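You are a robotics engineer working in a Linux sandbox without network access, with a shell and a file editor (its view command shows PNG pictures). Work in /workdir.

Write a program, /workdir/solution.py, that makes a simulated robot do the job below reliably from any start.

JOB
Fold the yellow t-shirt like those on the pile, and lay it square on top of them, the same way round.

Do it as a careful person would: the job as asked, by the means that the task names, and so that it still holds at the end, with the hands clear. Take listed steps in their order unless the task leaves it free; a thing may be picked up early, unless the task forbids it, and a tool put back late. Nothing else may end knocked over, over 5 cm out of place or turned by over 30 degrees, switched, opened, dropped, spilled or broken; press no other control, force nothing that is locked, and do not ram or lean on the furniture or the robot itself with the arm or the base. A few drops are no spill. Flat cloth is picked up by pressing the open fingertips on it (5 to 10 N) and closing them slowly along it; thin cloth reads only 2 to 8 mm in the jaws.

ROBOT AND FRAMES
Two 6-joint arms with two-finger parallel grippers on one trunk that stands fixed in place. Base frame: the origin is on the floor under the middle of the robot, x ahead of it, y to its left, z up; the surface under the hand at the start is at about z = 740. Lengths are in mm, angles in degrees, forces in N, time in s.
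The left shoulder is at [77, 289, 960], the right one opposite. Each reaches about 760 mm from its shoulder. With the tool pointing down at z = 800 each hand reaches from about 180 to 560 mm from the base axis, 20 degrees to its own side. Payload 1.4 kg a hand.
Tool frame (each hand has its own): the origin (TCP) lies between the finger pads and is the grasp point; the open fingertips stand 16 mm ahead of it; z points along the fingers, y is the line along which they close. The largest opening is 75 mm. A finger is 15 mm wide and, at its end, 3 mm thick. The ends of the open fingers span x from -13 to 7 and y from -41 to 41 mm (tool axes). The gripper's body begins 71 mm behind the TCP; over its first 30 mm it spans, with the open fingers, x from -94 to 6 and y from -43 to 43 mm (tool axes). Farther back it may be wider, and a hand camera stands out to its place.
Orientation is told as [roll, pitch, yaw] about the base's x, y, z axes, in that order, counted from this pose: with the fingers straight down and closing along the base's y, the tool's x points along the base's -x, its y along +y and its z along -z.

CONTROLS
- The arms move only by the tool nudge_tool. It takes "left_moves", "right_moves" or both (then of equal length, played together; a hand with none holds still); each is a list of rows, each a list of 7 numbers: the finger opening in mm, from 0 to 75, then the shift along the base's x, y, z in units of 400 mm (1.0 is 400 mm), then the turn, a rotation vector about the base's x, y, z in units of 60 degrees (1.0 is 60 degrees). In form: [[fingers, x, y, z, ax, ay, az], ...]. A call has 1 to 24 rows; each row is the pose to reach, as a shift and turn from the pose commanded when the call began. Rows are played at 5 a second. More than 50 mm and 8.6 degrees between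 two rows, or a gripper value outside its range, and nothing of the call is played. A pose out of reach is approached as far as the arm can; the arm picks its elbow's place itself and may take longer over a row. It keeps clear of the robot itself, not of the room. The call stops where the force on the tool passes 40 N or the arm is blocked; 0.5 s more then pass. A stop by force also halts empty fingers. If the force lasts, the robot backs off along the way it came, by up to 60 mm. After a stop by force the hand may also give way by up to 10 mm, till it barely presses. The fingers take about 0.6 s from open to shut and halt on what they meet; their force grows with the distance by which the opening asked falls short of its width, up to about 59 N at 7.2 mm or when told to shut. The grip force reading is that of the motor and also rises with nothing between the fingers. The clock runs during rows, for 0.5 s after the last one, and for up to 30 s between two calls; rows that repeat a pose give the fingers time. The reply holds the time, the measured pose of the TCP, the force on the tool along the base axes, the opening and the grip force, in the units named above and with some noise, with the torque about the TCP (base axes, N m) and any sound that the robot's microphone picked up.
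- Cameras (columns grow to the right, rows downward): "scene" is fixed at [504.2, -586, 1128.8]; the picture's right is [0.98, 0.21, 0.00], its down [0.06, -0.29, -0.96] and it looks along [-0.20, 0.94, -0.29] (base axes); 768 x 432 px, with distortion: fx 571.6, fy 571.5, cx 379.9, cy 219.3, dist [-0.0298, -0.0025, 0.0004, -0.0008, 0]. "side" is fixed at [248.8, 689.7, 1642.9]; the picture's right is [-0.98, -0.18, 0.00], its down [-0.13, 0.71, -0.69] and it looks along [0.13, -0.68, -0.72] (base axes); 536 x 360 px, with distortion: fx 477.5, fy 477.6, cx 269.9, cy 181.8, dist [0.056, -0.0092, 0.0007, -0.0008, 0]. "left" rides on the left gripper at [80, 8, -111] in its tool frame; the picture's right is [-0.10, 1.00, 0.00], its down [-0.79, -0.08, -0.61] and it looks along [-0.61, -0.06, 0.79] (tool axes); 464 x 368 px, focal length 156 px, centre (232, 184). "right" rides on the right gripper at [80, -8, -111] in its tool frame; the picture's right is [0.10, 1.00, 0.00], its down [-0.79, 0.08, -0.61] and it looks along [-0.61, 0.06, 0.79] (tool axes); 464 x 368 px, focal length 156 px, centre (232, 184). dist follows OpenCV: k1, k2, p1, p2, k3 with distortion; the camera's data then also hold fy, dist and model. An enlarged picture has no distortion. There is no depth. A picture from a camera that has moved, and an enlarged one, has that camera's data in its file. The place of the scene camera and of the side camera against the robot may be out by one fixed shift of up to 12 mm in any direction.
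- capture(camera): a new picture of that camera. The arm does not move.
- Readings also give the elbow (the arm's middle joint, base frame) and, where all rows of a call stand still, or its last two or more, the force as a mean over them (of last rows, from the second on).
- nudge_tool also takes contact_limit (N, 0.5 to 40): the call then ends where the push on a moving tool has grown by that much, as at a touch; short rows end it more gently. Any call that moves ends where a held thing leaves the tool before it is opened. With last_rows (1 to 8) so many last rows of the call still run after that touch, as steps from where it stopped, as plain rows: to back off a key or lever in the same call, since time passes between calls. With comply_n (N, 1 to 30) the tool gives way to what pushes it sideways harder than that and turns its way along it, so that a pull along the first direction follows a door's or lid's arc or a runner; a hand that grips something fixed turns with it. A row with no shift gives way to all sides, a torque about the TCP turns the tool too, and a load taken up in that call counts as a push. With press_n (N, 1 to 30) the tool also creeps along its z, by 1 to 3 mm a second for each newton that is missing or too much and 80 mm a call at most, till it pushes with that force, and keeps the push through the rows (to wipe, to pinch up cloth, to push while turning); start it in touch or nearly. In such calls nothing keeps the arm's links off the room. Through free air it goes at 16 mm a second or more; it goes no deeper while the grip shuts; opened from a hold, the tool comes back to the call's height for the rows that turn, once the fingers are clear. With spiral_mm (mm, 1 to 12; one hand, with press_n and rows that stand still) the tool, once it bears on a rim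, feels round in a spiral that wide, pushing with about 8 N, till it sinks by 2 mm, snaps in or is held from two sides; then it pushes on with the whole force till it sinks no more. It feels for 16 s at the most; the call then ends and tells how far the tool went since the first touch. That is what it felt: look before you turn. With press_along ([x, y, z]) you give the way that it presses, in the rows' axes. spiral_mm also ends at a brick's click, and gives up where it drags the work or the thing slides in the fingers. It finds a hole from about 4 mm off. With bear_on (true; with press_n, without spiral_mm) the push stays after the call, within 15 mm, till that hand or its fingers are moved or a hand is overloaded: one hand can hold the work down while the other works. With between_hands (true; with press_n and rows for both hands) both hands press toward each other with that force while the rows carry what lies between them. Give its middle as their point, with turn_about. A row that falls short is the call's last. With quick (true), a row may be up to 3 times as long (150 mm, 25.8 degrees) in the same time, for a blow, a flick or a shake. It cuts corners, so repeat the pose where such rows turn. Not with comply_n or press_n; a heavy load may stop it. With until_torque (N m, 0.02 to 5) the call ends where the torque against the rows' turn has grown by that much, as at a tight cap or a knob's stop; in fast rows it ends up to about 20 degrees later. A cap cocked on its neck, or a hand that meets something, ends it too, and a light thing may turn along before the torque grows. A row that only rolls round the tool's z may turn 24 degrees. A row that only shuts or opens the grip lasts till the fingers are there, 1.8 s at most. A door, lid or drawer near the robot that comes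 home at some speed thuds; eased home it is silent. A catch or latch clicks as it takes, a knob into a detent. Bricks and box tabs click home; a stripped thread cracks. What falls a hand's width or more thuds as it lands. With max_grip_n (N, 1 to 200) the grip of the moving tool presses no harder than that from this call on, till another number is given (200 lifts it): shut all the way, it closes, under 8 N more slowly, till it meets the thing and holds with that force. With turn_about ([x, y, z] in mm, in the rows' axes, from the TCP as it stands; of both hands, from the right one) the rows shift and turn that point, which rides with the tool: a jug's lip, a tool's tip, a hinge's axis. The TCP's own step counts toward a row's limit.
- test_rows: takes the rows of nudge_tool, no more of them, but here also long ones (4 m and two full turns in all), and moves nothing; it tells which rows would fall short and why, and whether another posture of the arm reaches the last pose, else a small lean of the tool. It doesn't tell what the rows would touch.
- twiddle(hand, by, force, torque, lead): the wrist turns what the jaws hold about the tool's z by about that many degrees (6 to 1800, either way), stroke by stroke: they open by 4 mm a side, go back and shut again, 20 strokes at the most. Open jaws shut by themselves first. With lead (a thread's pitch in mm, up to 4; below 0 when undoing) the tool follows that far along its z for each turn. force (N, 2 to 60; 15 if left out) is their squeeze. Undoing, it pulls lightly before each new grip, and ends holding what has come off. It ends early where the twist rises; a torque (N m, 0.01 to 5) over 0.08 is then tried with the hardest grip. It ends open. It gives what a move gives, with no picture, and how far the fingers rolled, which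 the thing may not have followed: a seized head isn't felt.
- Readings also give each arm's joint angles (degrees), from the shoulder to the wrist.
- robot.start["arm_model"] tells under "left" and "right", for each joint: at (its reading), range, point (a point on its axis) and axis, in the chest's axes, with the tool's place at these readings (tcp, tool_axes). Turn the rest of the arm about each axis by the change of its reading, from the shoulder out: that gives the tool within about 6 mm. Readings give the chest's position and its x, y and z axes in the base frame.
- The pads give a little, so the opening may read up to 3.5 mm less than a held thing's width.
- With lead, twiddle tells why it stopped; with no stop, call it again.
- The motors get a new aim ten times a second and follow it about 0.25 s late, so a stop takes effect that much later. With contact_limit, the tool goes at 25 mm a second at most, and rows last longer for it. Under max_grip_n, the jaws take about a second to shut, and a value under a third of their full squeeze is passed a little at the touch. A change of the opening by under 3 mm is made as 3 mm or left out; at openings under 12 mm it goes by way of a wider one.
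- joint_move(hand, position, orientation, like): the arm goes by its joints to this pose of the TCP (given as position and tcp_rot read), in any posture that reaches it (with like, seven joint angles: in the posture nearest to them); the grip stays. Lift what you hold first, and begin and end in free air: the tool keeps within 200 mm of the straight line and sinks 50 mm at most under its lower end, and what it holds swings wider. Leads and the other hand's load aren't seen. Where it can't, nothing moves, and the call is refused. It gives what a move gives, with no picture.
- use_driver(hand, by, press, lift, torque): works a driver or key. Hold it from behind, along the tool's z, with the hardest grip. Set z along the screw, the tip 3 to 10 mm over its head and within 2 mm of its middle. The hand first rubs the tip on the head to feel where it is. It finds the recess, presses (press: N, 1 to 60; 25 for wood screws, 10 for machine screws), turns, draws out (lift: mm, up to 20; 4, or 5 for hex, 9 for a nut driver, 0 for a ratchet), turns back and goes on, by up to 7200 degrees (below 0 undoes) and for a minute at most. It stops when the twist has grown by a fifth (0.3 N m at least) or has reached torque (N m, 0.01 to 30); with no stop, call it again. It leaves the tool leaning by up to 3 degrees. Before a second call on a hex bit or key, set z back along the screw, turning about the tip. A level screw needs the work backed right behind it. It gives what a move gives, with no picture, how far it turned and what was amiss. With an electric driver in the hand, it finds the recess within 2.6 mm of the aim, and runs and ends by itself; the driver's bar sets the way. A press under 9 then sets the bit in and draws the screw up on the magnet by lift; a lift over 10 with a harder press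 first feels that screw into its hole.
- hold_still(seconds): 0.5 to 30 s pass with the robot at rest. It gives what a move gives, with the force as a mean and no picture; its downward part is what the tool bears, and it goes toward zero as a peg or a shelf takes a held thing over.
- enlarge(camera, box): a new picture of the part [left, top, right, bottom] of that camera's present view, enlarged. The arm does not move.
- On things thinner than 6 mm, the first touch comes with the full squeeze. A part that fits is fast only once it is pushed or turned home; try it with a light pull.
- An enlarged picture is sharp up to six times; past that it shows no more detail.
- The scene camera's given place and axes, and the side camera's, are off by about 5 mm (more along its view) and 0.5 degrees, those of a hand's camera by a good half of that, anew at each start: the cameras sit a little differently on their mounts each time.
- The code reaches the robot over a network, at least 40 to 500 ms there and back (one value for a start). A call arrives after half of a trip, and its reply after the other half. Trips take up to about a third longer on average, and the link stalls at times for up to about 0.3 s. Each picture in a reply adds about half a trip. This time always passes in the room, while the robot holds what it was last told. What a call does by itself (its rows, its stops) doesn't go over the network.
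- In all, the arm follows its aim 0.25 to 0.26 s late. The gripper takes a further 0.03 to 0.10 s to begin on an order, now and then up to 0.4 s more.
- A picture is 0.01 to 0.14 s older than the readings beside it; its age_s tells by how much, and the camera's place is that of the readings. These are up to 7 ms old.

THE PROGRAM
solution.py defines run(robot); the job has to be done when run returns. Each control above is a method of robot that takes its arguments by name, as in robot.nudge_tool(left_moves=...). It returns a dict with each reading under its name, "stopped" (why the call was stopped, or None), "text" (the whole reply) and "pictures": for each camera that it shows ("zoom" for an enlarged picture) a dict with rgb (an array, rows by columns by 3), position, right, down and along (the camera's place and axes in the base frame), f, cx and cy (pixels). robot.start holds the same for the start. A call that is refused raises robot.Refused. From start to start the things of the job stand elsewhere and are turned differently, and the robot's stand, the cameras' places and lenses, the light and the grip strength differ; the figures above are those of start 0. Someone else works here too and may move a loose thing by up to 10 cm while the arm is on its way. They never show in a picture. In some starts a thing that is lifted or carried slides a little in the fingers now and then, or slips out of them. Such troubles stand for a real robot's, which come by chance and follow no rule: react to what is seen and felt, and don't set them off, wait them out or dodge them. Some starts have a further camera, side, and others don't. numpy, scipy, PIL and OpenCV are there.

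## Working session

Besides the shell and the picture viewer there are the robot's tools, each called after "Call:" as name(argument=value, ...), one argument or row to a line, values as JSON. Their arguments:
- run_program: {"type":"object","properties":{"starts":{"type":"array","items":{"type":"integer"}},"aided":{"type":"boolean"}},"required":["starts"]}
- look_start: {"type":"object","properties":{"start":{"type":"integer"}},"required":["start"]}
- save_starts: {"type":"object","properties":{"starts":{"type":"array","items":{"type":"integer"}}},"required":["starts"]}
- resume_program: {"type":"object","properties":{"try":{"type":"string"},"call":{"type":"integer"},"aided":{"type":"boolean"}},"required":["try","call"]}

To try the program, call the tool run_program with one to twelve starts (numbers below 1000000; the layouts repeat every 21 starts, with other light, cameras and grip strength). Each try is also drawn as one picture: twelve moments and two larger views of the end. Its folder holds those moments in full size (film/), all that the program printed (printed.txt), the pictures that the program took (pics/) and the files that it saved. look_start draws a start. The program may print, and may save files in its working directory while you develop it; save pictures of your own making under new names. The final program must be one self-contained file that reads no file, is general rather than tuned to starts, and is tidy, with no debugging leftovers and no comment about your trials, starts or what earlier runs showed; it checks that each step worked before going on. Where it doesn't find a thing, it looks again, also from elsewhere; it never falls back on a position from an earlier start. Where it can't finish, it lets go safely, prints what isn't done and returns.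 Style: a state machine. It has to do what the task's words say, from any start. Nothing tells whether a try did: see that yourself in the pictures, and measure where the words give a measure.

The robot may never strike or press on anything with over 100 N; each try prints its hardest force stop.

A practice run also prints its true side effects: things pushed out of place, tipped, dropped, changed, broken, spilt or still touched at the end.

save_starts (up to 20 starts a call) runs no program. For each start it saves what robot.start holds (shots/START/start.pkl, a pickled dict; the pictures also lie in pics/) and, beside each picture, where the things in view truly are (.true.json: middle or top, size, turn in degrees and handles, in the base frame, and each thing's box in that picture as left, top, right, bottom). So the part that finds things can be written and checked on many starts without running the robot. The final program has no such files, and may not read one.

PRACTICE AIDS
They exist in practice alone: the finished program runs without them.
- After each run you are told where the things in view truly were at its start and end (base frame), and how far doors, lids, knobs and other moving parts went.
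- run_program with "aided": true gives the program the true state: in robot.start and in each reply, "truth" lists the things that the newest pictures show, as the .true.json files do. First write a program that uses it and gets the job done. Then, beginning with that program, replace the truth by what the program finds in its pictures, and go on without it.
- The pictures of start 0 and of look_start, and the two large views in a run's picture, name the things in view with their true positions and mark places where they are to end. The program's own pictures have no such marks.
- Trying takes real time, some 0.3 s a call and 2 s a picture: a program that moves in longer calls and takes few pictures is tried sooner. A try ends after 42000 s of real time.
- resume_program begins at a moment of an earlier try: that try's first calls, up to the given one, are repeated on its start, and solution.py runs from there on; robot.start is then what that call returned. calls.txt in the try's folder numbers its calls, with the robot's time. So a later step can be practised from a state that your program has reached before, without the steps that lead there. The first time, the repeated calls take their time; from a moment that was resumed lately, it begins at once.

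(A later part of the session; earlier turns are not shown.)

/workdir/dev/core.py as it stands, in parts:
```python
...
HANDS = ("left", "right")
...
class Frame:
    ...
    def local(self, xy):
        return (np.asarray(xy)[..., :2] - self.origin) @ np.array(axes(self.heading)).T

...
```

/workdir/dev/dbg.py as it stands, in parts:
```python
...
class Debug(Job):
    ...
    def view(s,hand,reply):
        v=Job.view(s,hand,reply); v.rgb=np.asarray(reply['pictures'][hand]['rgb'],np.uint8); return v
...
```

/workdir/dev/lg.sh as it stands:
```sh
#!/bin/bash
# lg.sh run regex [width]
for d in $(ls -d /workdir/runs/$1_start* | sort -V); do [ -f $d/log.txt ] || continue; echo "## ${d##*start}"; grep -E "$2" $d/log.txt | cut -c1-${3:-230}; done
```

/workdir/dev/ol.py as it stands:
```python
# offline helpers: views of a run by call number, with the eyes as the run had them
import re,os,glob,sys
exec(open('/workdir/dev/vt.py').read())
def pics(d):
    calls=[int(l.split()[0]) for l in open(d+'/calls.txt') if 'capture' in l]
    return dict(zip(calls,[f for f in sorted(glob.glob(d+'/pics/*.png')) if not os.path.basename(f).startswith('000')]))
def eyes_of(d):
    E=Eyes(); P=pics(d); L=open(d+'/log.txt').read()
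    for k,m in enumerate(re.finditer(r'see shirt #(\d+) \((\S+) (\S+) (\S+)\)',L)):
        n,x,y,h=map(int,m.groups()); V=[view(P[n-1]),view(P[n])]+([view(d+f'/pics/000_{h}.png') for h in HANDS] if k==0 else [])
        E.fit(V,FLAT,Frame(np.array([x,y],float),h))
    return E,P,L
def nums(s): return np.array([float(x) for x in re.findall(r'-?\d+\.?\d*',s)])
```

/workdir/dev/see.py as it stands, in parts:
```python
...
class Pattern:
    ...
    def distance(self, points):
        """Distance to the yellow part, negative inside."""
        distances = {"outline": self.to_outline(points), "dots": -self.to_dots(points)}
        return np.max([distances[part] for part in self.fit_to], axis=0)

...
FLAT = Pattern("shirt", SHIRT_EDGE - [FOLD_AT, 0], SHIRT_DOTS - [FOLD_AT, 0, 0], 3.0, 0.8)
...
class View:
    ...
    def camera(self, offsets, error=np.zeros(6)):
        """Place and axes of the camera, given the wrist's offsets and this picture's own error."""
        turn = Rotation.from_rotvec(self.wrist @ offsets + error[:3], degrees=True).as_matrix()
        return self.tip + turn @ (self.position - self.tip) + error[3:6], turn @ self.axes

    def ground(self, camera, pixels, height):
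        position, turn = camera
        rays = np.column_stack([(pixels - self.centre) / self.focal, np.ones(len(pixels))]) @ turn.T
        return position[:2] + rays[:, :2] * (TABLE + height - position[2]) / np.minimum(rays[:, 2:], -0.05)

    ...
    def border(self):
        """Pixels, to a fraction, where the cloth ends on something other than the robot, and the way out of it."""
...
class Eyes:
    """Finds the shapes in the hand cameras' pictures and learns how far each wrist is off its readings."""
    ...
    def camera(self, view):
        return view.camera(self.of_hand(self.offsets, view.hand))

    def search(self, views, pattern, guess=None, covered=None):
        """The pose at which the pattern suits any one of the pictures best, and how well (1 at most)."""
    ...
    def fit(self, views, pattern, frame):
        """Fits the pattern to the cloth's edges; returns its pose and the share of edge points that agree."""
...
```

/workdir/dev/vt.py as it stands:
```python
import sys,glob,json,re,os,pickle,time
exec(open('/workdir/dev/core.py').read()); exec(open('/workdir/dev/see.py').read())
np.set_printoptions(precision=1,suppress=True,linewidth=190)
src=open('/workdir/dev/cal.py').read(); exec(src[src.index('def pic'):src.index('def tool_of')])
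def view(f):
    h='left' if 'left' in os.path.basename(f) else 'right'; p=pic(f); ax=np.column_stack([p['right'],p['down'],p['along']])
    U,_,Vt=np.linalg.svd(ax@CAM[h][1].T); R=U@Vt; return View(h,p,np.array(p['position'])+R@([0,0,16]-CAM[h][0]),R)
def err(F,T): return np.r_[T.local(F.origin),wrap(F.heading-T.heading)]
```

Call:
run_program(
  starts=[0,1,2,3,5,11,20,4],
  aided=true,
)

```text
start 0: the program ran to its end; ended at 95 s after 55 calls; force stops 0; side effects: none; picture: runs/016_start0/film.png
truly, at the start (base frame, mm): yellow t-shirt middle [469.0, 71.0, 742.0], its own corners (two of the hem, then the upper outer ends) [[229.0, 225.0, 742.0], [247.0, -107.0, 742.0], [597.0, -175.0, 743.0], [571.0, 329.0, 743.0]], the middle of its top edge [672.0, 82.0, 742.0], 100% lying open; folded yellow t-shirt middle [460.0, -406.0, 771.0], turned -65.0 degrees; folded yellow t-shirt middle [457.0, -405.0, 750.0], turned -67.0 degrees
truly, at the end (base frame, mm): yellow t-shirt middle [431.0, 133.0, 747.0], its own corners (two of the hem, then the upper outer ends) [[608.0, 131.0, 742.0], [397.0, 31.0, 742.0], [271.0, 40.0, 741.0], [643.0, 234.0, 742.0]], the middle of its top edge [483.0, 29.0, 742.0], 51% lying open; folded yellow t-shirt middle [457.0, -405.0, 750.0], turned -67.0 degrees; folded yellow t-shirt middle [460.0, -406.0, 771.0], turned -65.0 degrees

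start 1: the program ran to its end; ended at 107 s after 55 calls; force stops 0; side effects: none; picture: runs/016_start1/film.png
truly, at the start (base frame, mm): yellow t-shirt middle [438.0, -22.0, 742.0], its own corners (two of the hem, then the upper outer ends) [[182.0, 103.0, 742.0], [238.0, -225.0, 742.0], [594.0, -252.0, 742.0], [508.0, 246.0, 743.0]], the middle of its top edge [638.0, 12.0, 742.0], 100% lying open; folded yellow t-shirt middle [479.0, -461.0, 771.0], turned -68.0 degrees; folded yellow t-shirt middle [476.0, -457.0, 750.0], turned -71.0 degrees
truly, at the end (base frame, mm): yellow t-shirt middle [440.0, 118.0, 749.0], its own corners (two of the hem, then the upper outer ends) [[598.0, 158.0, 741.0], [356.0, 0.0, 749.0], [310.0, 43.0, 741.0], [615.0, 170.0, 741.0]], the middle of its top edge [484.0, 11.0, 751.0], 48% lying open

start 2: the program ran to its end; ended at 98 s after 55 calls; force stops 0; side effects: none; picture: runs/016_start2/film.png
truly, at the start (base frame, mm): yellow t-shirt middle [509.0, 69.0, 742.0], its own corners (two of the hem, then the upper outer ends) [[323.0, 285.0, 742.0], [245.0, -38.0, 742.0], [562.0, -203.0, 743.0], [679.0, 288.0, 743.0]], the middle of its top edge [706.0, 22.0, 742.0], 100% lying open; folded yellow t-shirt middle [335.0, -360.0, 771.0], turned -66.0 degrees; folded yellow t-shirt middle [332.0, -359.0, 750.0], turned -68.0 degrees
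truly, at the end (base frame, mm): yellow t-shirt middle [444.0, 125.0, 748.0], its own corners (two of the hem, then the upper outer ends) [[615.0, 136.0, 742.0], [371.0, -16.0, 750.0], [325.0, 24.0, 741.0], [609.0, 239.0, 741.0]], the middle of its top edge [503.0, 25.0, 742.0], 52% lying open; folded yellow t-shirt middle [335.0, -360.0, 771.0], turned -66.0 degrees; folded yellow t-shirt middle [332.0, -359.0, 750.0], turned -68.0 degrees

start 3: the program ran to its end; ended at 89 s after 56 calls; force stops 0; side effects: none; picture: runs/016_start3/film.png
truly, at the start (base frame, mm): yellow t-shirt middle [546.0, 49.0, 742.0], its own corners (two of the hem, then the upper outer ends) [[313.0, 213.0, 742.0], [317.0, -120.0, 742.0], [664.0, -202.0, 743.0], [658.0, 302.0, 743.0]], the middle of its top edge [749.0, 51.0, 742.0], 100% lying open; folded yellow t-shirt middle [378.0, -323.0, 771.0], turned -71.0 degrees; folded yellow t-shirt middle [376.0, -317.0, 750.0], turned -74.0 degrees
truly, at the end (base frame, mm): yellow t-shirt middle [436.0, 117.0, 748.0], its own corners (two of the hem, then the upper outer ends) [[598.0, 153.0, 741.0], [390.0, 6.0, 742.0], [294.0, 13.0, 741.0], [566.0, 207.0, 741.0]], the middle of its top edge [492.0, 17.0, 744.0], 48% lying open; folded yellow t-shirt middle [378.0, -323.0, 771.0], turned -71.0 degrees; folded yellow t-shirt middle [376.0, -317.0, 750.0], turned -74.0 degrees

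start 5: the program ran to its end; ended at 105 s after 55 calls; force stops 0; side effects: none; picture: runs/016_start5/film.png
truly, at the start (base frame, mm): yellow t-shirt middle [492.0, 46.0, 742.0], its own corners (two of the hem, then the upper outer ends) [[278.0, 235.0, 742.0], [245.0, -96.0, 742.0], [581.0, -216.0, 743.0], [631.0, 286.0, 743.0]], the middle of its top edge [694.0, 26.0, 742.0], 100% lying open; folded yellow t-shirt middle [551.0, -382.0, 771.0], turned -108.0 degrees; folded yellow t-shirt middle [550.0, -377.0, 750.0], turned -110.0 degrees
truly, at the end (base frame, mm): yellow t-shirt middle [439.0, 114.0, 748.0], its own corners (two of the hem, then the upper outer ends) [[614.0, 135.0, 742.0], [390.0, -26.0, 741.0], [297.0, 5.0, 741.0], [582.0, 210.0, 741.0]], the middle of its top edge [502.0, 16.0, 743.0], 51% lying open; folded yellow t-shirt middle [550.0, -377.0, 750.0], turned -110.0 degrees; folded yellow t-shirt middle [551.0, -382.0, 771.0], turned -108.0 degrees

start 11: the program ran to its end; ended at 68 s after 27 calls; force stops 0; side effects: none; picture: runs/016_start11/film.png
truly, at the start (base frame, mm): yellow t-shirt middle [507.0, 160.0, 742.0], its own corners (two of the hem, then the upper outer ends) [[230.0, 227.0, 742.0], [355.0, -81.0, 742.0], [708.0, -31.0, 742.0], [518.0, 437.0, 742.0]], the middle of its top edge [695.0, 236.0, 742.0], 100% lying open; folded yellow t-shirt middle [539.0, -257.0, 771.0], turned -78.0 degrees; folded yellow t-shirt middle [538.0, -248.0, 750.0], turned -81.0 degrees
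truly, at the end (base frame, mm): yellow t-shirt middle [507.0, 160.0, 742.0], its own corners (two of the hem, then the upper outer ends) [[230.0, 227.0, 742.0], [355.0, -81.0, 742.0], [708.0, -31.0, 742.0], [518.0, 437.0, 742.0]], the middle of its top edge [695.0, 236.0, 742.0], 100% lying open; folded yellow t-shirt middle [539.0, -257.0, 771.0], turned -78.0 degrees; folded yellow t-shirt middle [538.0, -248.0, 750.0], turned -81.0 degrees
Not done: survey (could not find the open shirt and the pile)

start 20: the program ran to its end; ended at 116 s after 55 calls; force stops 0; side effects: none; picture: runs/016_start20/film.png
truly, at the start (base frame, mm): yellow t-shirt middle [463.0, -2.0, 742.0], its own corners (two of the hem, then the upper outer ends) [[190.0, 80.0, 742.0], [298.0, -235.0, 742.0], [654.0, -203.0, 743.0], [488.0, 273.0, 743.0]], the middle of its top edge [655.0, 64.0, 742.0], 100% lying open; folded yellow t-shirt middle [444.0, -389.0, 771.0], turned -95.0 degrees; folded yellow t-shirt middle [442.0, -390.0, 750.0], turned -97.0 degrees
truly, at the end (base frame, mm): yellow t-shirt middle [437.0, 127.0, 748.0], its own corners (two of the hem, then the upper outer ends) [[607.0, 117.0, 742.0], [397.0, 19.0, 741.0], [302.0, 31.0, 741.0], [584.0, 214.0, 741.0]], the middle of its top edge [492.0, 26.0, 743.0], 50% lying open; folded yellow t-shirt middle [442.0, -390.0, 750.0], turned -97.0 degrees; folded yellow t-shirt middle [444.0, -389.0, 771.0], turned -95.0 degrees

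start 4: the program ran to its end; ended at 81 s after 55 calls; force stops 0; side effects: none; picture: runs/016_start4/film.png
truly, at the start (base frame, mm): yellow t-shirt middle [501.0, 123.0, 742.0], its own corners (two of the hem, then the upper outer ends) [[299.0, 324.0, 742.0], [246.0, -5.0, 742.0], [575.0, -144.0, 743.0], [654.0, 354.0, 743.0]], the middle of its top edge [701.0, 91.0, 742.0], 100% lying open; folded yellow t-shirt middle [365.0, -300.0, 771.0], turned -57.0 degrees; folded yellow t-shirt middle [360.0, -301.0, 750.0], turned -59.0 degrees
truly, at the end (base frame, mm): yellow t-shirt middle [431.0, 122.0, 747.0], its own corners (two of the hem, then the upper outer ends) [[607.0, 98.0, 742.0], [356.0, -10.0, 742.0], [299.0, 45.0, 741.0], [651.0, 210.0, 742.0]], the middle of its top edge [479.0, 14.0, 743.0], 52% lying open; folded yellow t-shirt middle [365.0, -300.0, 771.0], turned -57.0 degrees; folded yellow t-shirt middle [360.0, -301.0, 750.0], turned -59.0 degrees
```

```bash
cd /workdir; dev/lg.sh 016 "^W|STOP|FAILED|TROUBLE" 200; cat runs/016_start11/log.txt | cut -c1-220; grep "see shirt" runs/014_start11/log.txt runs/015_start116/log.txt | cut -c1-220
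```

```text
## 0
W 56.0 pressed #24 (3 -5 -4) 0.63 l [-91. -91.] z5 tilt-1 g55.9 r [ 67. -82.] z4 tilt1 g55.1 neck [101.  11.]
W 56.0 pinched #30 (2 -24 -0) 0.67 l [-89. -65.] z5 tilt-0 g4.8 r [ 61. -56.] z5 tilt2 g8.1 neck [95. 10.]
W 56.0 dragged #33 (-4 4 -1) 0.65 l [-83. -69.] z15 tilt-0 g4.8 r [ 66. -61.] z9 tilt-1 g8.1 neck [98.  7.]
W 40.0 pressed #44 (4 -10 -2) 0.85 l [-95. -84.] z5 tilt-1 g39.6 r [ 64. -75.] z5 tilt-0 g40.0 neck [101.   7.]
W 40.0 pinched #50 (0 -4 0) 0.80 l [-91. -77.] z5 tilt-0 g4.1 r [ 63. -63.] z6 tilt2 g7.8 neck [100.   7.]
W 40.0 dragged #53 (6 -4 -4) 0.81 l [-90. -80.] z16 tilt-0 g4.1 r [ 64. -63.] z10 tilt-1 g7.8 neck [101.   5.]
## 1
W 40.0 pressed #24 (-9 3 1) 0.62 l [-89. -92.] z6 tilt-1 g39.8 r [ 74. -95.] z5 tilt2 g39.8 neck [113.  -6.]
W 40.0 pinched #30 (8 -24 -2) 0.67 l [-90. -70.] z7 tilt-0 g6.0 r [ 67. -69.] z6 tilt1 g3.6 neck [103.   5.]
W 40.0 dragged #33 (3 -1 -2) 0.62 l [-89. -69.] z14 tilt0 g5.5 r [ 68. -67.] z8 tilt-1 g3.6 neck [101.   8.]
W 56.0 pressed #44 (0 -15 -0) 0.70 l [-96. -76.] z6 tilt-1 g55.7 r [ 66. -71.] z4 tilt0 g55.4 neck [104.   7.]
W 56.0 pinched #50 (-1 -14 2) 0.68 l [-94. -64.] z8 tilt-3 g6.7 r [ 64. -51.] z5 tilt2 g6.7 neck [104.   2.]
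W 56.0 dragged #53 (9 -5 -10) 0.59 l [-90. -66.] z16 tilt-0 g6.7 r [ 65. -48.] z9 tilt-1 g6.7 neck [98.  4.]
## 2
W 56.0 pressed #24 (-5 -1 -0) 0.71 l [-88. -88.] z4 tilt-1 g55.5 r [ 71. -86.] z10 tilt0 g55.1 neck [110.  -1.]
W 56.0 pinched #30 (-1 -12 -3) 0.57 l [-80. -80.] z5 tilt-0 g6.5 r [ 75. -70.] z12 tilt0 g4.6 neck [106.  -8.]
W 56.0 dragged #33 (5 -11 1) 0.72 l [-86. -64.] z14 tilt-0 g6.5 r [ 71. -59.] z14 tilt1 g4.6 neck [102.   3.]
W 40.0 pressed #44 (-2 -5 -1) 0.78 l [-91. -88.] z4 tilt-1 g40.3 r [ 69. -83.] z7 tilt0 g39.9 neck [111.  -2.]
W 40.0 pinched #50 (1 -6 1) 0.75 l [-91. -79.] z5 tilt-1 g6.5 r [ 66. -69.] z9 tilt2 g3.4 neck [111.  -1.]
W 40.0 dragged #53 (6 1 -4) 0.75 l [-91. -81.] z16 tilt0 g6.1 r [ 66. -73.] z12 tilt0 g3.4 neck [108.  -1.]
## 3
W 56.0 pressed #24 (-2 -0 -1) 0.75 l [-91. -90.] z4 tilt-1 g55.9 r [ 68. -88.] z8 tilt-0 g55.1 neck [112.  -6.]
W 56.0 pinched #30 (1 -23 -1) 0.76 l [-87. -66.] z4 tilt-0 g4.7 r [ 67. -60.] z10 tilt1 g7.8 neck [106.  -2.]
W 56.0 dragged #33 (-2 -2 -2) 0.81 l [-83. -68.] z14 tilt-0 g4.7 r [ 70. -61.] z12 tilt0 g7.5 neck [106.  -2.]
W 40.0 pressed #45 (-5 -5 -3) 0.80 l [-85. -88.] z4 tilt-1 g40.3 r [ 73. -82.] z6 tilt1 g39.8 neck [117.  -5.]
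W 40.0 pinched #51 (-0 -10 2) 0.79 l [-84. -73.] z4 tilt-0 g6.2 r [ 72. -64.] z8 tilt3 g6.0 neck [115.  -5.]
W 40.0 dragged #54 (6 -7 -5) 0.79 l [-80. -71.] z18 tilt0 g6.2 r [ 71. -64.] z11 tilt-0 g6.0 neck [112.  -7.]
## 4
W 40.0 pressed #24 (-1 -4 -2) 0.62 l [-92. -87.] z9 tilt-0 g39.6 r [ 70. -81.] z6 tilt0 g40.2 neck [101.   8.]
W 40.0 pinched #30 (2 -15 -3) 0.56 l [-86. -74.] z10 tilt0 g4.6 r [ 70. -57.] z8 tilt2 g4.0 neck [99. 14.]
W 40.0 dragged #33 (5 0 -3) 0.60 l [-86. -80.] z18 tilt0 g4.6 r [ 64. -62.] z13 tilt-0 g4.0 neck [94.  5.]
W 56.0 pressed #44 (6 -11 -1) 0.74 l [-98. -77.] z9 tilt-0 g55.8 r [ 60. -79.] z5 tilt0 g54.9 neck [101.   5.]
W 56.0 pinched #50 (4 -9 -3) 0.78 l [-95. -65.] z10 tilt1 g6.8 r [ 60. -60.] z6 tilt1 g6.1 neck [99.  3.]
W 56.0 dragged #53 (2 -6 -0) 0.78 l [-94. -61.] z15 tilt1 g6.6 r [ 59. -59.] z9 tilt-0 g6.1 neck [100.   7.]
## 5
W 56.0 pressed #24 (-1 -9 -2) 0.60 l [-91. -84.] z2 tilt-1 g55.1 r [ 69. -75.] z12 tilt1 g55.7 neck [109.  12.]
W 56.0 pinched #30 (-13 2 -4) 0.53 l [-71. -87.] z2 tilt0 g6.4 r [ 83. -76.] z15 tilt0 g7.8 neck [118. -10.]
W 56.0 dragged #33 (18 -22 2) 0.71 l [-89. -62.] z15 tilt0 g6.1 r [ 64. -53.] z17 tilt1 g4.6 neck [100.  10.]
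W 40.0 pressed #44 (-6 -2 -0) 0.74 l [-89. -88.] z2 tilt-1 g39.7 r [ 72. -84.] z7 tilt-0 g39.7 neck [112.   6.]
W 40.0 pinched #50 (0 -8 1) 0.79 l [-88. -79.] z3 tilt-1 g5.2 r [ 71. -72.] z10 tilt1 g4.3 neck [110.   5.]
W 40.0 dragged #53 (5 -3 -5) 0.82 l [-83. -80.] z17 tilt-0 g4.9 r [ 72. -70.] z12 tilt-1 g4.3 neck [109.   7.]
## 11
TROUBLE survey Unfinished('could not find the open shirt and the pile') ['run:761', 'f:1048', 'survey:893', 'attempt:784']
## 20
W 40.0 pressed #24 (-3 1 -2) 0.68 l [-90. -94.] z2 tilt-1 g39.9 r [ 72. -85.] z10 tilt1 g39.6 neck [110.  -0.]
W 40.0 pinched #30 (-6 6 -2) 0.45 l [ -77. -102.] z2 tilt-1 g4.3 r [ 78. -89.] z13 tilt0 g4.3 neck [114. -22.]
W 40.0 dragged #33 (12 -21 -1) 0.64 l [-86. -78.] z16 tilt0 g4.3 r [ 69. -67.] z15 tilt-0 g4.3 neck [105.   0.]
W 56.0 pressed #44 (-1 -0 -2) 0.81 l [-93. -94.] z2 tilt-1 g55.4 r [ 68. -88.] z7 tilt-0 g54.5 neck [108.   1.]
W 56.0 pinched #50 (8 3 -6) 0.51 l [ -88. -104.] z2 tilt-1 g7.3 r [ 69. -86.] z9 tilt-1 g7.3 neck [106. -14.]
W 56.0 dragged #53 (7 -21 2) 0.77 l [-94. -73.] z18 tilt-0 g7.3 r [ 61. -65.] z14 tilt-0 g6.9 neck [105.   3.]
(11,)
== survey
see shirt #3 (492 155 22) 0.83 0.99 corners [-216.  165. -215. -167.  130. -253.  130.  252.] neck [219.  -1.] top 748.0 [ 0.8  0.7 -0.   2.9 -0.3  2.9]
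== grip_shirt
see shirt #6 None 0.35 0.78 [ 0.8  0.7 -0.   2.9 -0.3  2.9]
== survey
see shirt #9 (493 153 22) 0.84 0.99 corners [-216.  168. -216. -165.  130. -252.  130.  253.] neck [218.   0.] top 748.0 [ 1.1  0.9 -0.2  2.9 -0.1  2.7]
== grip_shirt
see shirt #12 None 0.35 0.74 [ 1.1  0.9 -0.2  2.9 -0.1  2.7]
== survey
see shirt #15 (492 157 22) 0.84 1.00 corners [-216.  165. -218. -167.  128. -256.  131.  249.] neck [218.  -4.] top 748.0 [ 1.1  0.9 -0.4  3.  -0.2  2.6]
== grip_shirt
see shirt #18 None 0.35 0.72 [ 1.1  0.9 -0.4  3.  -0.2  2.6]
== survey
see shirt #21 (491 156 23) 0.85 0.99 corners [-214.  166. -217. -167.  128. -256.  133.  249.] neck [219.  -4.] top 748.0 [ 1.2  0.9 -0.5  3.  -0.2  2.5]
== grip_shirt
see shirt #24 None 0.35 0.73 [ 1.2  0.9 -0.5  3.  -0.2  2.5]
== survey
TROUBLE survey Unfinished('could not find the open shirt and the pile') ['run:761', 'f:1048', 'survey:893', 'attempt:784']
- opening #24 t=58.5 w115 | l [429. 290. 791.] e[-6. -0. -6.] F[1. 0. 2.] g38.9 | r [541.  19. 789.] e[-6. -3. -8.] F[-1. -0.  3.] g40.0
== park
runs/014_start11/log.txt:see shirt #3 (484 152 22) 0.83 1.00 corners [-207.  165. -208. -167.  138. -254.  139.  251.] neck [227.  -2.] top 748.0 [ 0.9  0.8 -0.1  2.9 -0.3  2.8]
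runs/014_start11/log.txt:see shirt #6 (488 155 23) 0.41 0.95 moved (4 1 1) corners [-210.  167. -214. -165.  130. -256.  137.  249.] neck [222.  -5.] top 748.0 [ 1.1  0.9 -0.1  2.8  0.1  2.6]
runs/015_start116/log.txt:see shirt #3 (489 155 22) 0.83 1.00 corners [-213.  163. -213. -169.  133. -255.  133.  250.] neck [221.  -2.] top 748.0 [ 1.3  0.5  0.   2.8 -0.   3.3]
runs/015_start116/log.txt:see shirt #6 (496 156 22) 0.34 0.85 moved (7 -2 -0) corners [-220.  164. -219. -168.  127. -253.  125.  252.] neck [215.  -0.] top 748.0 [1.2 0.4 0.4 3.2 0.3 3.3]
```

```bash
cd /workdir; cat > dev/vt6.py <<'EOF'
exec(open('/workdir/dev/ol.py').read())
d='runs/016_start11'; P=pics(d); E=Eyes(); V=[view(d+f'/pics/000_{h}.png') for h in HANDS]+[view(P[2]),view(P[3])]
F,sc=E.search(V,FLAT); F,a=E.fit(V,FLAT,F); V=[view(P[5]),view(P[6])]; G,sc=E.search(V,FLAT,F); print(err(G,F),sc); 
for S in (G,F): Q,a=E.fit(V,FLAT,S); print(err(Q,F),a)
ims=[]
for v,k in zip(V,(5,6)):
    im=cv2.imread(P[k]); px,_=v.border(); m=np.abs(FLAT.distance(F.local(v.ground(E.camera(v),px,3))))
    im=cv2.resize(im,None,fx=1.5,fy=1.5)
    for p,e in zip(px,m): cv2.circle(im,(int(p[0]*1.5),int(p[1]*1.5)),1,(0,255,0) if e<5 else (0,0,255) if e<25 else (255,0,0),-1)
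    ims.append(im)
cv2.imwrite('dev/t.png',np.hstack(ims))
EOF
python3 dev/vt6.py; grep -h "see shirt #6" runs/01[456]*/log.txt | awk '{print $7,$8}' | sort | tr '\n' ';'
```

```text
[ 4.6 -4.8  0. ] 0.35258886
[ 6.3  3.2 -0.7] 0.7632743362831859
[ 6.2  3.  -0.6] 0.7777777777777778
0.34 0.85;0.41 0.95;0.44 0.97;0.44 0.98;0.44 0.99;0.45 0.97;0.45 0.98;0.45 0.98;0.46 0.97;0.46 0.97;0.46 0.99;0.46 0.99;0.46 0.99;0.46 0.99;0.47 0.96;0.48 0.98;0.48 0.99;0.48 0.99;0.49 0.99;0.49 0.99;0.49 1.00;0.49 1.00;0.51 0.99;0.52 0.98;0.52 0.99;0.54 0.99;0.56 0.98;0.69 0.94;[ 0.8;
```

View /workdir/dev/t.png

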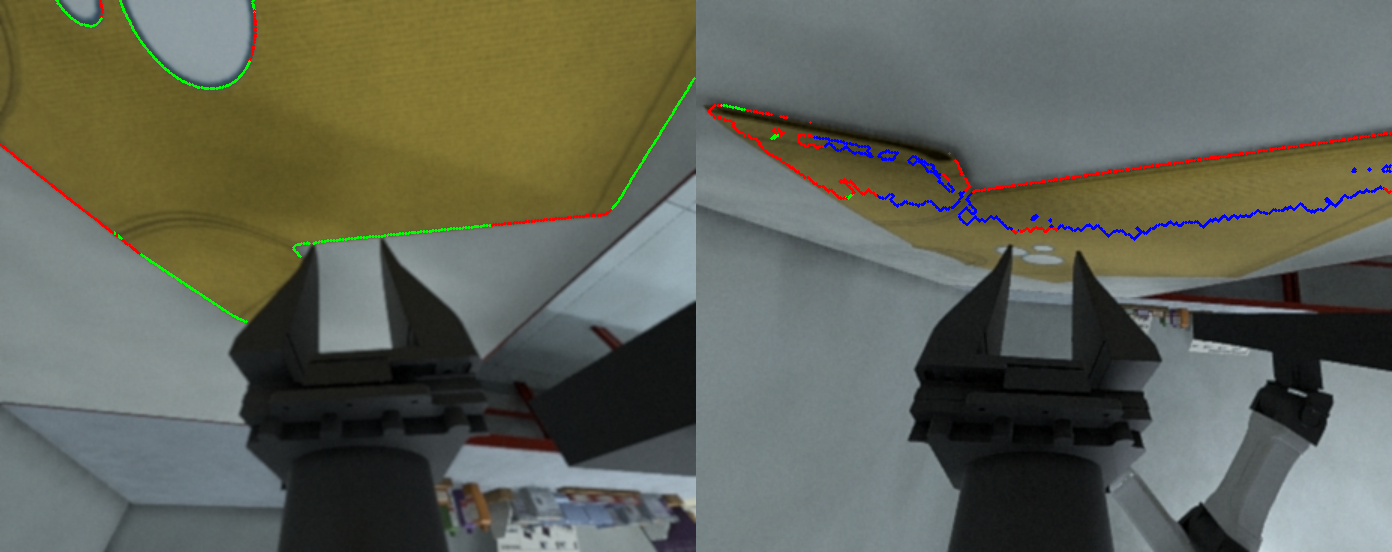

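```bash
cd /workdir; ls; ls dev; wc -l dev/core.py dev/see.py dev/plan.py dev/job.py dev/dbg.py dev/e10.py; cat dev/core.py
```

```text
__pycache__
dev
pics
runs
shots
solution.py
start0
a7.py
a7b.py
a7c.py
cal.py
cal2.py
cal3.py
cal4.py
cal5.py
cc.py
core.py
cr.py
dbg.py
dp.py
e1.py
e10.py
e11.py
e2.py
e3.py
e4.py
e5.py
e6.py
e7.py
e8.py
e9.py
ex.py
fake.py
fin.py
fs.py
geo.py
hv.py
insp.py
job.py
kin.py
lg.sh
lib0.py
m_right.png
m_scene.png
m_side.png
mid.py
mk.sh
mo.py
mont.py
ol.py
pl.py
plan.py
pm.py
pt.py
pv.py
rv.py
rw.py
s1.py
s2.py
s3.py
s4.py
see.py
see0.py
summ.py
t.png
t2.png
v14
vt.py
vt1.py
vt2.py
vt3.py
vt4.py
vt5.py
vt6.py
  301 dev/core.py
  203 dev/see.py
  237 dev/plan.py
  248 dev/job.py
   64 dev/dbg.py
   26 dev/e10.py
 1079 total
from collections import Counter
from contextlib import suppress
from dataclasses import dataclass, replace
from itertools import islice, permutations, takewhile

import cv2
import numpy as np
from scipy import ndimage
from scipy.optimize import least_squares
from scipy.spatial.transform import Rotation

HANDS = ("left", "right")
TABLE = 740.0
UP = np.array([0.0, 0.0, 1.0])
SIDE = {"left": 1, "right": -1}


# ---------------------------------------------------------------- geometry

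def axes(heading):
    """Unit vectors along a heading and to its left."""
    c, s = np.cos(np.radians(heading)), np.sin(np.radians(heading))
    return np.array([c, s]), np.array([-s, c])


def heading_of(d):
    return float(np.degrees(np.arctan2(d[1], d[0])))


def wrap(angle):
    return (angle + 180.0) % 360.0 - 180.0


def above(xy, height):
    return np.array([xy[0], xy[1], TABLE + height])


def from_rpy(rpy):
    return Rotation.from_euler("xyz", rpy, degrees=True).as_matrix() @ np.diag([-1.0, 1.0, -1.0])


def facing(yaw, forward=0.0):
    """Tool pointing down, turned by yaw, with the fingers leaning forward."""
    return from_rpy([0.0, -forward, yaw])


def turned(rot, yaw):
    return Rotation.from_euler("z", yaw, degrees=True).as_matrix() @ rot


def leaned(rot, toward, angle):
    """The tool tilted so that its fingers lean toward a level direction."""
    axis = np.cross(-UP, [toward[0], toward[1], 0.0]) / np.hypot(toward[0], toward[1])
    return Rotation.from_rotvec(axis * angle, degrees=True).as_matrix() @ rot


def turn_between(a, b):
    return Rotation.from_matrix(b @ a.T).as_rotvec(degrees=True)


def blend(a, b, t):
    return Rotation.from_rotvec(turn_between(a, b) * t, degrees=True).as_matrix() @ a


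@dataclass(frozen=True)
class Frame:
    """A place and a heading on the table."""
    origin: np.ndarray
    heading: float

    def at(self, ahead, left):
        u, v = axes(self.heading)
        return self.origin + np.multiply.outer(ahead, u) + np.multiply.outer(left, v)

    def local(self, xy):
        return (np.asarray(xy)[..., :2] - self.origin) @ np.array(axes(self.heading)).T

    def shifted(self, ahead=0.0, left=0.0):
        return Frame(self.at(ahead, left), self.heading)

    def toward(self, other, t):
        return Frame(self.origin + (other.origin - self.origin) * t,
                     self.heading + wrap(other.heading - self.heading) * t)

    def near(self, other, distance, angle):
        return np.linalg.norm(other.origin - self.origin) < distance and abs(wrap(other.heading - self.heading)) < angle


# -------------------------------------------------------------- kinematics

SHOULDER = {"left": np.array([60.0, 300.0, 960.0]), "right": np.array([60.0, -300.0, 960.0])}
UPPER_ARM, FOREARM, WRIST, ELBOW_OFFSET = 264.0, 252.2, 74.0, 13.75
TIP_AHEAD = 16.0
ROLL_LIMIT = 118.0
LEAST_BEND = 32.0  # a straighter elbow turns friction into large force readings
WRIST_TO_TIP = np.array([44.0, 0.0, 166.3 + TIP_AHEAD])
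JOINT_LAG = np.array([0.35, 1.3, 1.05, 1.0, 0.87, 0.9])           # degrees, from friction
JOINT_STIFFNESS = np.array([80.0, 80.0, 60.0, 12.0, 12.0, 12.0])  # N m / rad
CROSSBAR = np.array([[-80.0, -430.0, 805.0], [162.0, 430.0, 862.0]])
TOOL_BALLS = np.array(
    [[0, 25, -16, 12], [0, -25, -16, 12], [88, 0, -137, 22], [45, 0, -136, 12],
     [-44, 0, -146, 34], [-44, 0, -186, 34], [-25, 22, -66, 20], [-25, -22, -66, 20]]
    + [[x, y, -102, 19] for x in (-78, -44, -10) for y in (-27, 27)], float)


def slope(azimuth, elevation):
    a, e = np.radians([azimuth, elevation])
    return np.array([np.cos(a) * np.cos(e), np.sin(a) * np.cos(e), np.sin(e)])


def joints_for(hand, tip, rot):
    """Joint angles that put the fingertips there; a pose too far off overstretches the elbow."""
    wrist = tip - rot @ WRIST_TO_TIP - SHOULDER[hand]
    azimuth, z = heading_of(wrist), rot[:, 2]
    out = slope(azimuth, 0)
    sway = np.degrees(np.arcsin(np.clip(z @ slope(azimuth + 90, 0), -1, 1)))
    down = heading_of([z @ out, -z[2]])
    r, h = (wrist - WRIST * slope(azimuth, -down)) @ np.array([out, UP]).T - [20.0, 0.0]
    cos_bend = (r * r + h * h - UPPER_ARM ** 2 - FOREARM ** 2) / (2 * UPPER_ARM * FOREARM)
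    bend = np.arccos(np.clip(cos_bend, -1, 1)) - 2 * max(cos_bend - 1, 0)
    shoulder = 90 - heading_of([r, h]) - heading_of([UPPER_ARM + FOREARM * np.cos(bend), FOREARM * np.sin(bend)])
    elbow = np.degrees(bend) + ELBOW_OFFSET
    front = slope(azimuth, 90 - down)
    roll = heading_of([-rot[:, 0] @ front, -rot[:, 0] @ np.cross(front, z)])
    return np.array([azimuth, shoulder, elbow, down + 90 - shoulder - elbow, sway, roll])


def links(hand, q):
    """Elbow, end of the forearm, wrist, fingertips and the tool's axes at these joint angles."""
    down = q[1] + q[2] + q[3] - 90
    elbow = SHOULDER[hand] + 20 * slope(q[0], 0) + UPPER_ARM * slope(q[0], 90 - q[1])
    fore = elbow + FOREARM * slope(q[0], 90 - q[1] - q[2] + ELBOW_OFFSET)
    wrist = fore + WRIST * slope(q[0], -down)
    sway, roll = np.radians(q[4:])
    front = slope(q[0], 90 - down)
    z = slope(q[0], -down) * np.cos(sway) + slope(q[0] + 90, 0) * np.sin(sway)
    x = -front * np.cos(roll) - np.cross(front, z) * np.sin(roll)
    rot = np.column_stack([x, np.cross(z, x), z])
    return elbow, fore, wrist, wrist + rot @ WRIST_TO_TIP, rot


def joint_margins(hand, tip, rot):
    """Degrees left to each joint limit and to a stretched elbow."""
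    q = joints_for(hand, tip, rot)
    return np.array([118 - q[1], q[1] + 88, q[2] - ELBOW_OFFSET - LEAST_BEND, 175 - q[2],
                     88 - abs(q[3]), 88 - abs(q[4]), ROLL_LIMIT - abs(q[5])])


def joint_room(hand, tip, rot):
    return joint_margins(hand, tip, rot).min()


def body_balls(hand, tip, rot):
    """Balls (x, y, z, radius) that cover the hand and the forearm."""
    q = joints_for(hand, tip, rot)
    elbow, fore, wrist = links(hand, q)[:3]
    arm = [wrist + 45 * slope(q[0], 180 - q[1] - q[2] - q[3]), (wrist + fore) / 2]
    arm += [elbow + (fore - elbow) * t for t in np.linspace(0, 1, 5)]
    return np.vstack([np.column_stack([tip + TOOL_BALLS[:, :3] @ rot.T, TOOL_BALLS[:, 3]]),
                      np.column_stack([arm, np.full(len(arm), 36.0)])])


def crossbar_gap(balls):
    outside = np.maximum(np.maximum(CROSSBAR[0] - balls[:, :3], balls[:, :3] - CROSSBAR[1]), 0)
    return (np.linalg.norm(outside, axis=1) - balls[:, 3]).min()


def arms_gap(a, b):
    return (np.linalg.norm(a[:, None, :3] - b[None, :, :3], axis=2) - a[:, None, 3] - b[None, :, 3]).min()


def in_reach(hand, tip, rot, room=5.0):
    """The orientation, rolled back and leaned away from the shoulder as little as it takes to reach the place."""
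    limit = ROLL_LIMIT - room - 1
    for angle in range(0, 72, 2):
        tilted = leaned(rot, tip - SHOULDER[hand], angle)
        for _ in range(3):
            roll = joints_for(hand, tip, tilted)[5]
            if abs(roll) <= limit:
                break
            tilted = tilted @ Rotation.from_euler("z", roll - np.clip(roll, -limit, limit), degrees=True).as_matrix()
        if joint_room(hand, tip, tilted) >= room:
            return tilted
    return rot


def wrist_axes(hand, tip, rot):
    """The axes about which the wrist's three joints turn the tool."""
    azimuth = joints_for(hand, tip, rot)[0]
    pitch = slope(azimuth + 90, 0)
    sway = np.cross(rot[:, 2], pitch)
    return np.column_stack([pitch, sway / np.linalg.norm(sway), rot[:, 2]])


def give_for(hand, q, force):
    """Joint offsets that make the soft arm put this force on the fingertips."""
    tip = links(hand, q)[3]
    lever = np.array([links(hand, q + step)[3] - tip for step in 0.01 * np.eye(6)]) / np.radians(0.01) / 1000
    return np.degrees(lever @ force / JOINT_STIFFNESS)


# -------------------------------------------------------------------- arms

@dataclass(frozen=True)
class Pose:
    """Where the fingertips are to be, their opening and their push on what lies below."""
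    tip: np.ndarray
    rot: np.ndarray
    gap: float
    push: float = 0.0

    def toward(self, other, t):
        return Pose(self.tip + (other.tip - self.tip) * t, blend(self.rot, other.rot, t),
                    self.gap + (other.gap - self.gap) * t, self.push + (other.push - self.push) * t)

    def same_as(self, other):
        return np.allclose(self.tip, other.tip, atol=1) and np.allclose(self.rot, other.rot, atol=0.01)


class Halted(Exception):
    """A move did not run to its end."""


class Arms:
    """Plays paths of fingertip poses, leading each joint by what friction holds it back."""

    def __init__(self, robot):
        self.robot, self.reading = robot, robot.start
        self.pose, self.sent, self.lead = {}, {}, {}
        self.offsets = {hand: np.zeros(3) for hand in HANDS}
        for hand in HANDS:
            self.adopt(hand, min(self.opening(hand), 75.0))

    def rot(self, hand):
        return from_rpy(self.reading[hand + "_tcp_rot"])

    def tip(self, hand):
        return np.array(self.reading[hand + "_position"]) + TIP_AHEAD * self.rot(hand)[:, 2]

    def opening(self, hand):
        return self.reading[hand + "_finger_gap"]

    def adopt(self, hand, gap):
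        read = self.sent[hand] = Pose(self.tip(hand), self.rot(hand), gap)
        self.pose[hand] = replace(read, rot=off_by(hand, read, self.offsets[hand]))
        self.lead[hand] = np.zeros(6)

    def change(self, hand, shift=(0, 0, 0), **fields):
        return replace(self.pose[hand], **{"tip": self.pose[hand].tip + shift, **fields})

    def move(self, paths, step=40.0, turn=6.5, hold=0):
        """paths: for each hand a pose or a list of poses; the hands pass them together."""
        paths = {h: p if isinstance(p, list) else [p] for h, p in paths.items()}
        rows = []
        for goals in zip(*paths.values()):
            legs = {h: (self.pose[h], goal) for h, goal in zip(paths, goals)}
            count = self.row_count(legs, step, turn)
            for k in range(1, count + 1):
                aims = {h: self.aim(h, a.toward(b, k / count)) for h, (a, b) in legs.items()}
                jumps = {h: ((rows[-1] if rows else self.sent)[h], aims[h]) for h in aims}
                parts = self.row_count(jumps, 49.0, 8.5)
                rows += [{h: a.toward(b, j / parts) for h, (a, b) in jumps.items()} for j in range(1, parts + 1)]
        rows += rows[-1:] * hold
        for first in range(0, len(rows), 24):
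            self.play(rows[first:first + 24])

    @staticmethod
    def row_count(legs, step, turn):
        return int(max(1, *(np.ceil(max(np.linalg.norm(tcp(b) - tcp(a)) / step,
                                        np.linalg.norm(turn_between(a.rot, b.rot)) / turn))
                            for a, b in legs.values())))

    def aim(self, hand, pose):
        """The command that brings the hand to this pose from the one before."""
        before, q = (joints_for(hand, p.tip, in_reach(hand, p.tip, off_by(hand, p, -self.offsets[hand]), 1.5))
                     for p in (self.pose[hand], pose))
        self.lead[hand] = np.clip(self.lead[hand] + (q - before) / 0.25, -1, 1)
        self.pose[hand] = pose
        q = q + self.lead[hand] * JOINT_LAG + give_for(hand, q, -pose.push * UP)
        q[2] = max(q[2], ELBOW_OFFSET + 14)
        return Pose(*links(hand, q)[3:], pose.gap)

    def play(self, rows):
        moves = {h + "_moves": [[float(x) for x in (row[h].gap, *(tcp(row[h]) - tcp(self.sent[h])) / 400,
                                                    *turn_between(self.sent[h].rot, row[h].rot) / 60)]
                                for row in rows] for h in rows[0]}
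        self.reading = self.robot.nudge_tool(**moves)
        self.sent.update(rows[-1])
        if self.reading["stopped"] or "out of reach" in self.reading["text"]:
            for hand in rows[0]:
                self.adopt(hand, rows[-1][hand].gap)
            raise Halted(self.reading["stopped"] or "a pose was out of reach")


def off_by(hand, pose, offsets):
    """The pose's orientation with these angles added at the wrist."""
    return Rotation.from_rotvec(wrist_axes(hand, pose.tip, pose.rot) @ offsets, degrees=True).as_matrix() @ pose.rot


def tcp(pose):
    return pose.tip - TIP_AHEAD * pose.rot[:, 2]
```

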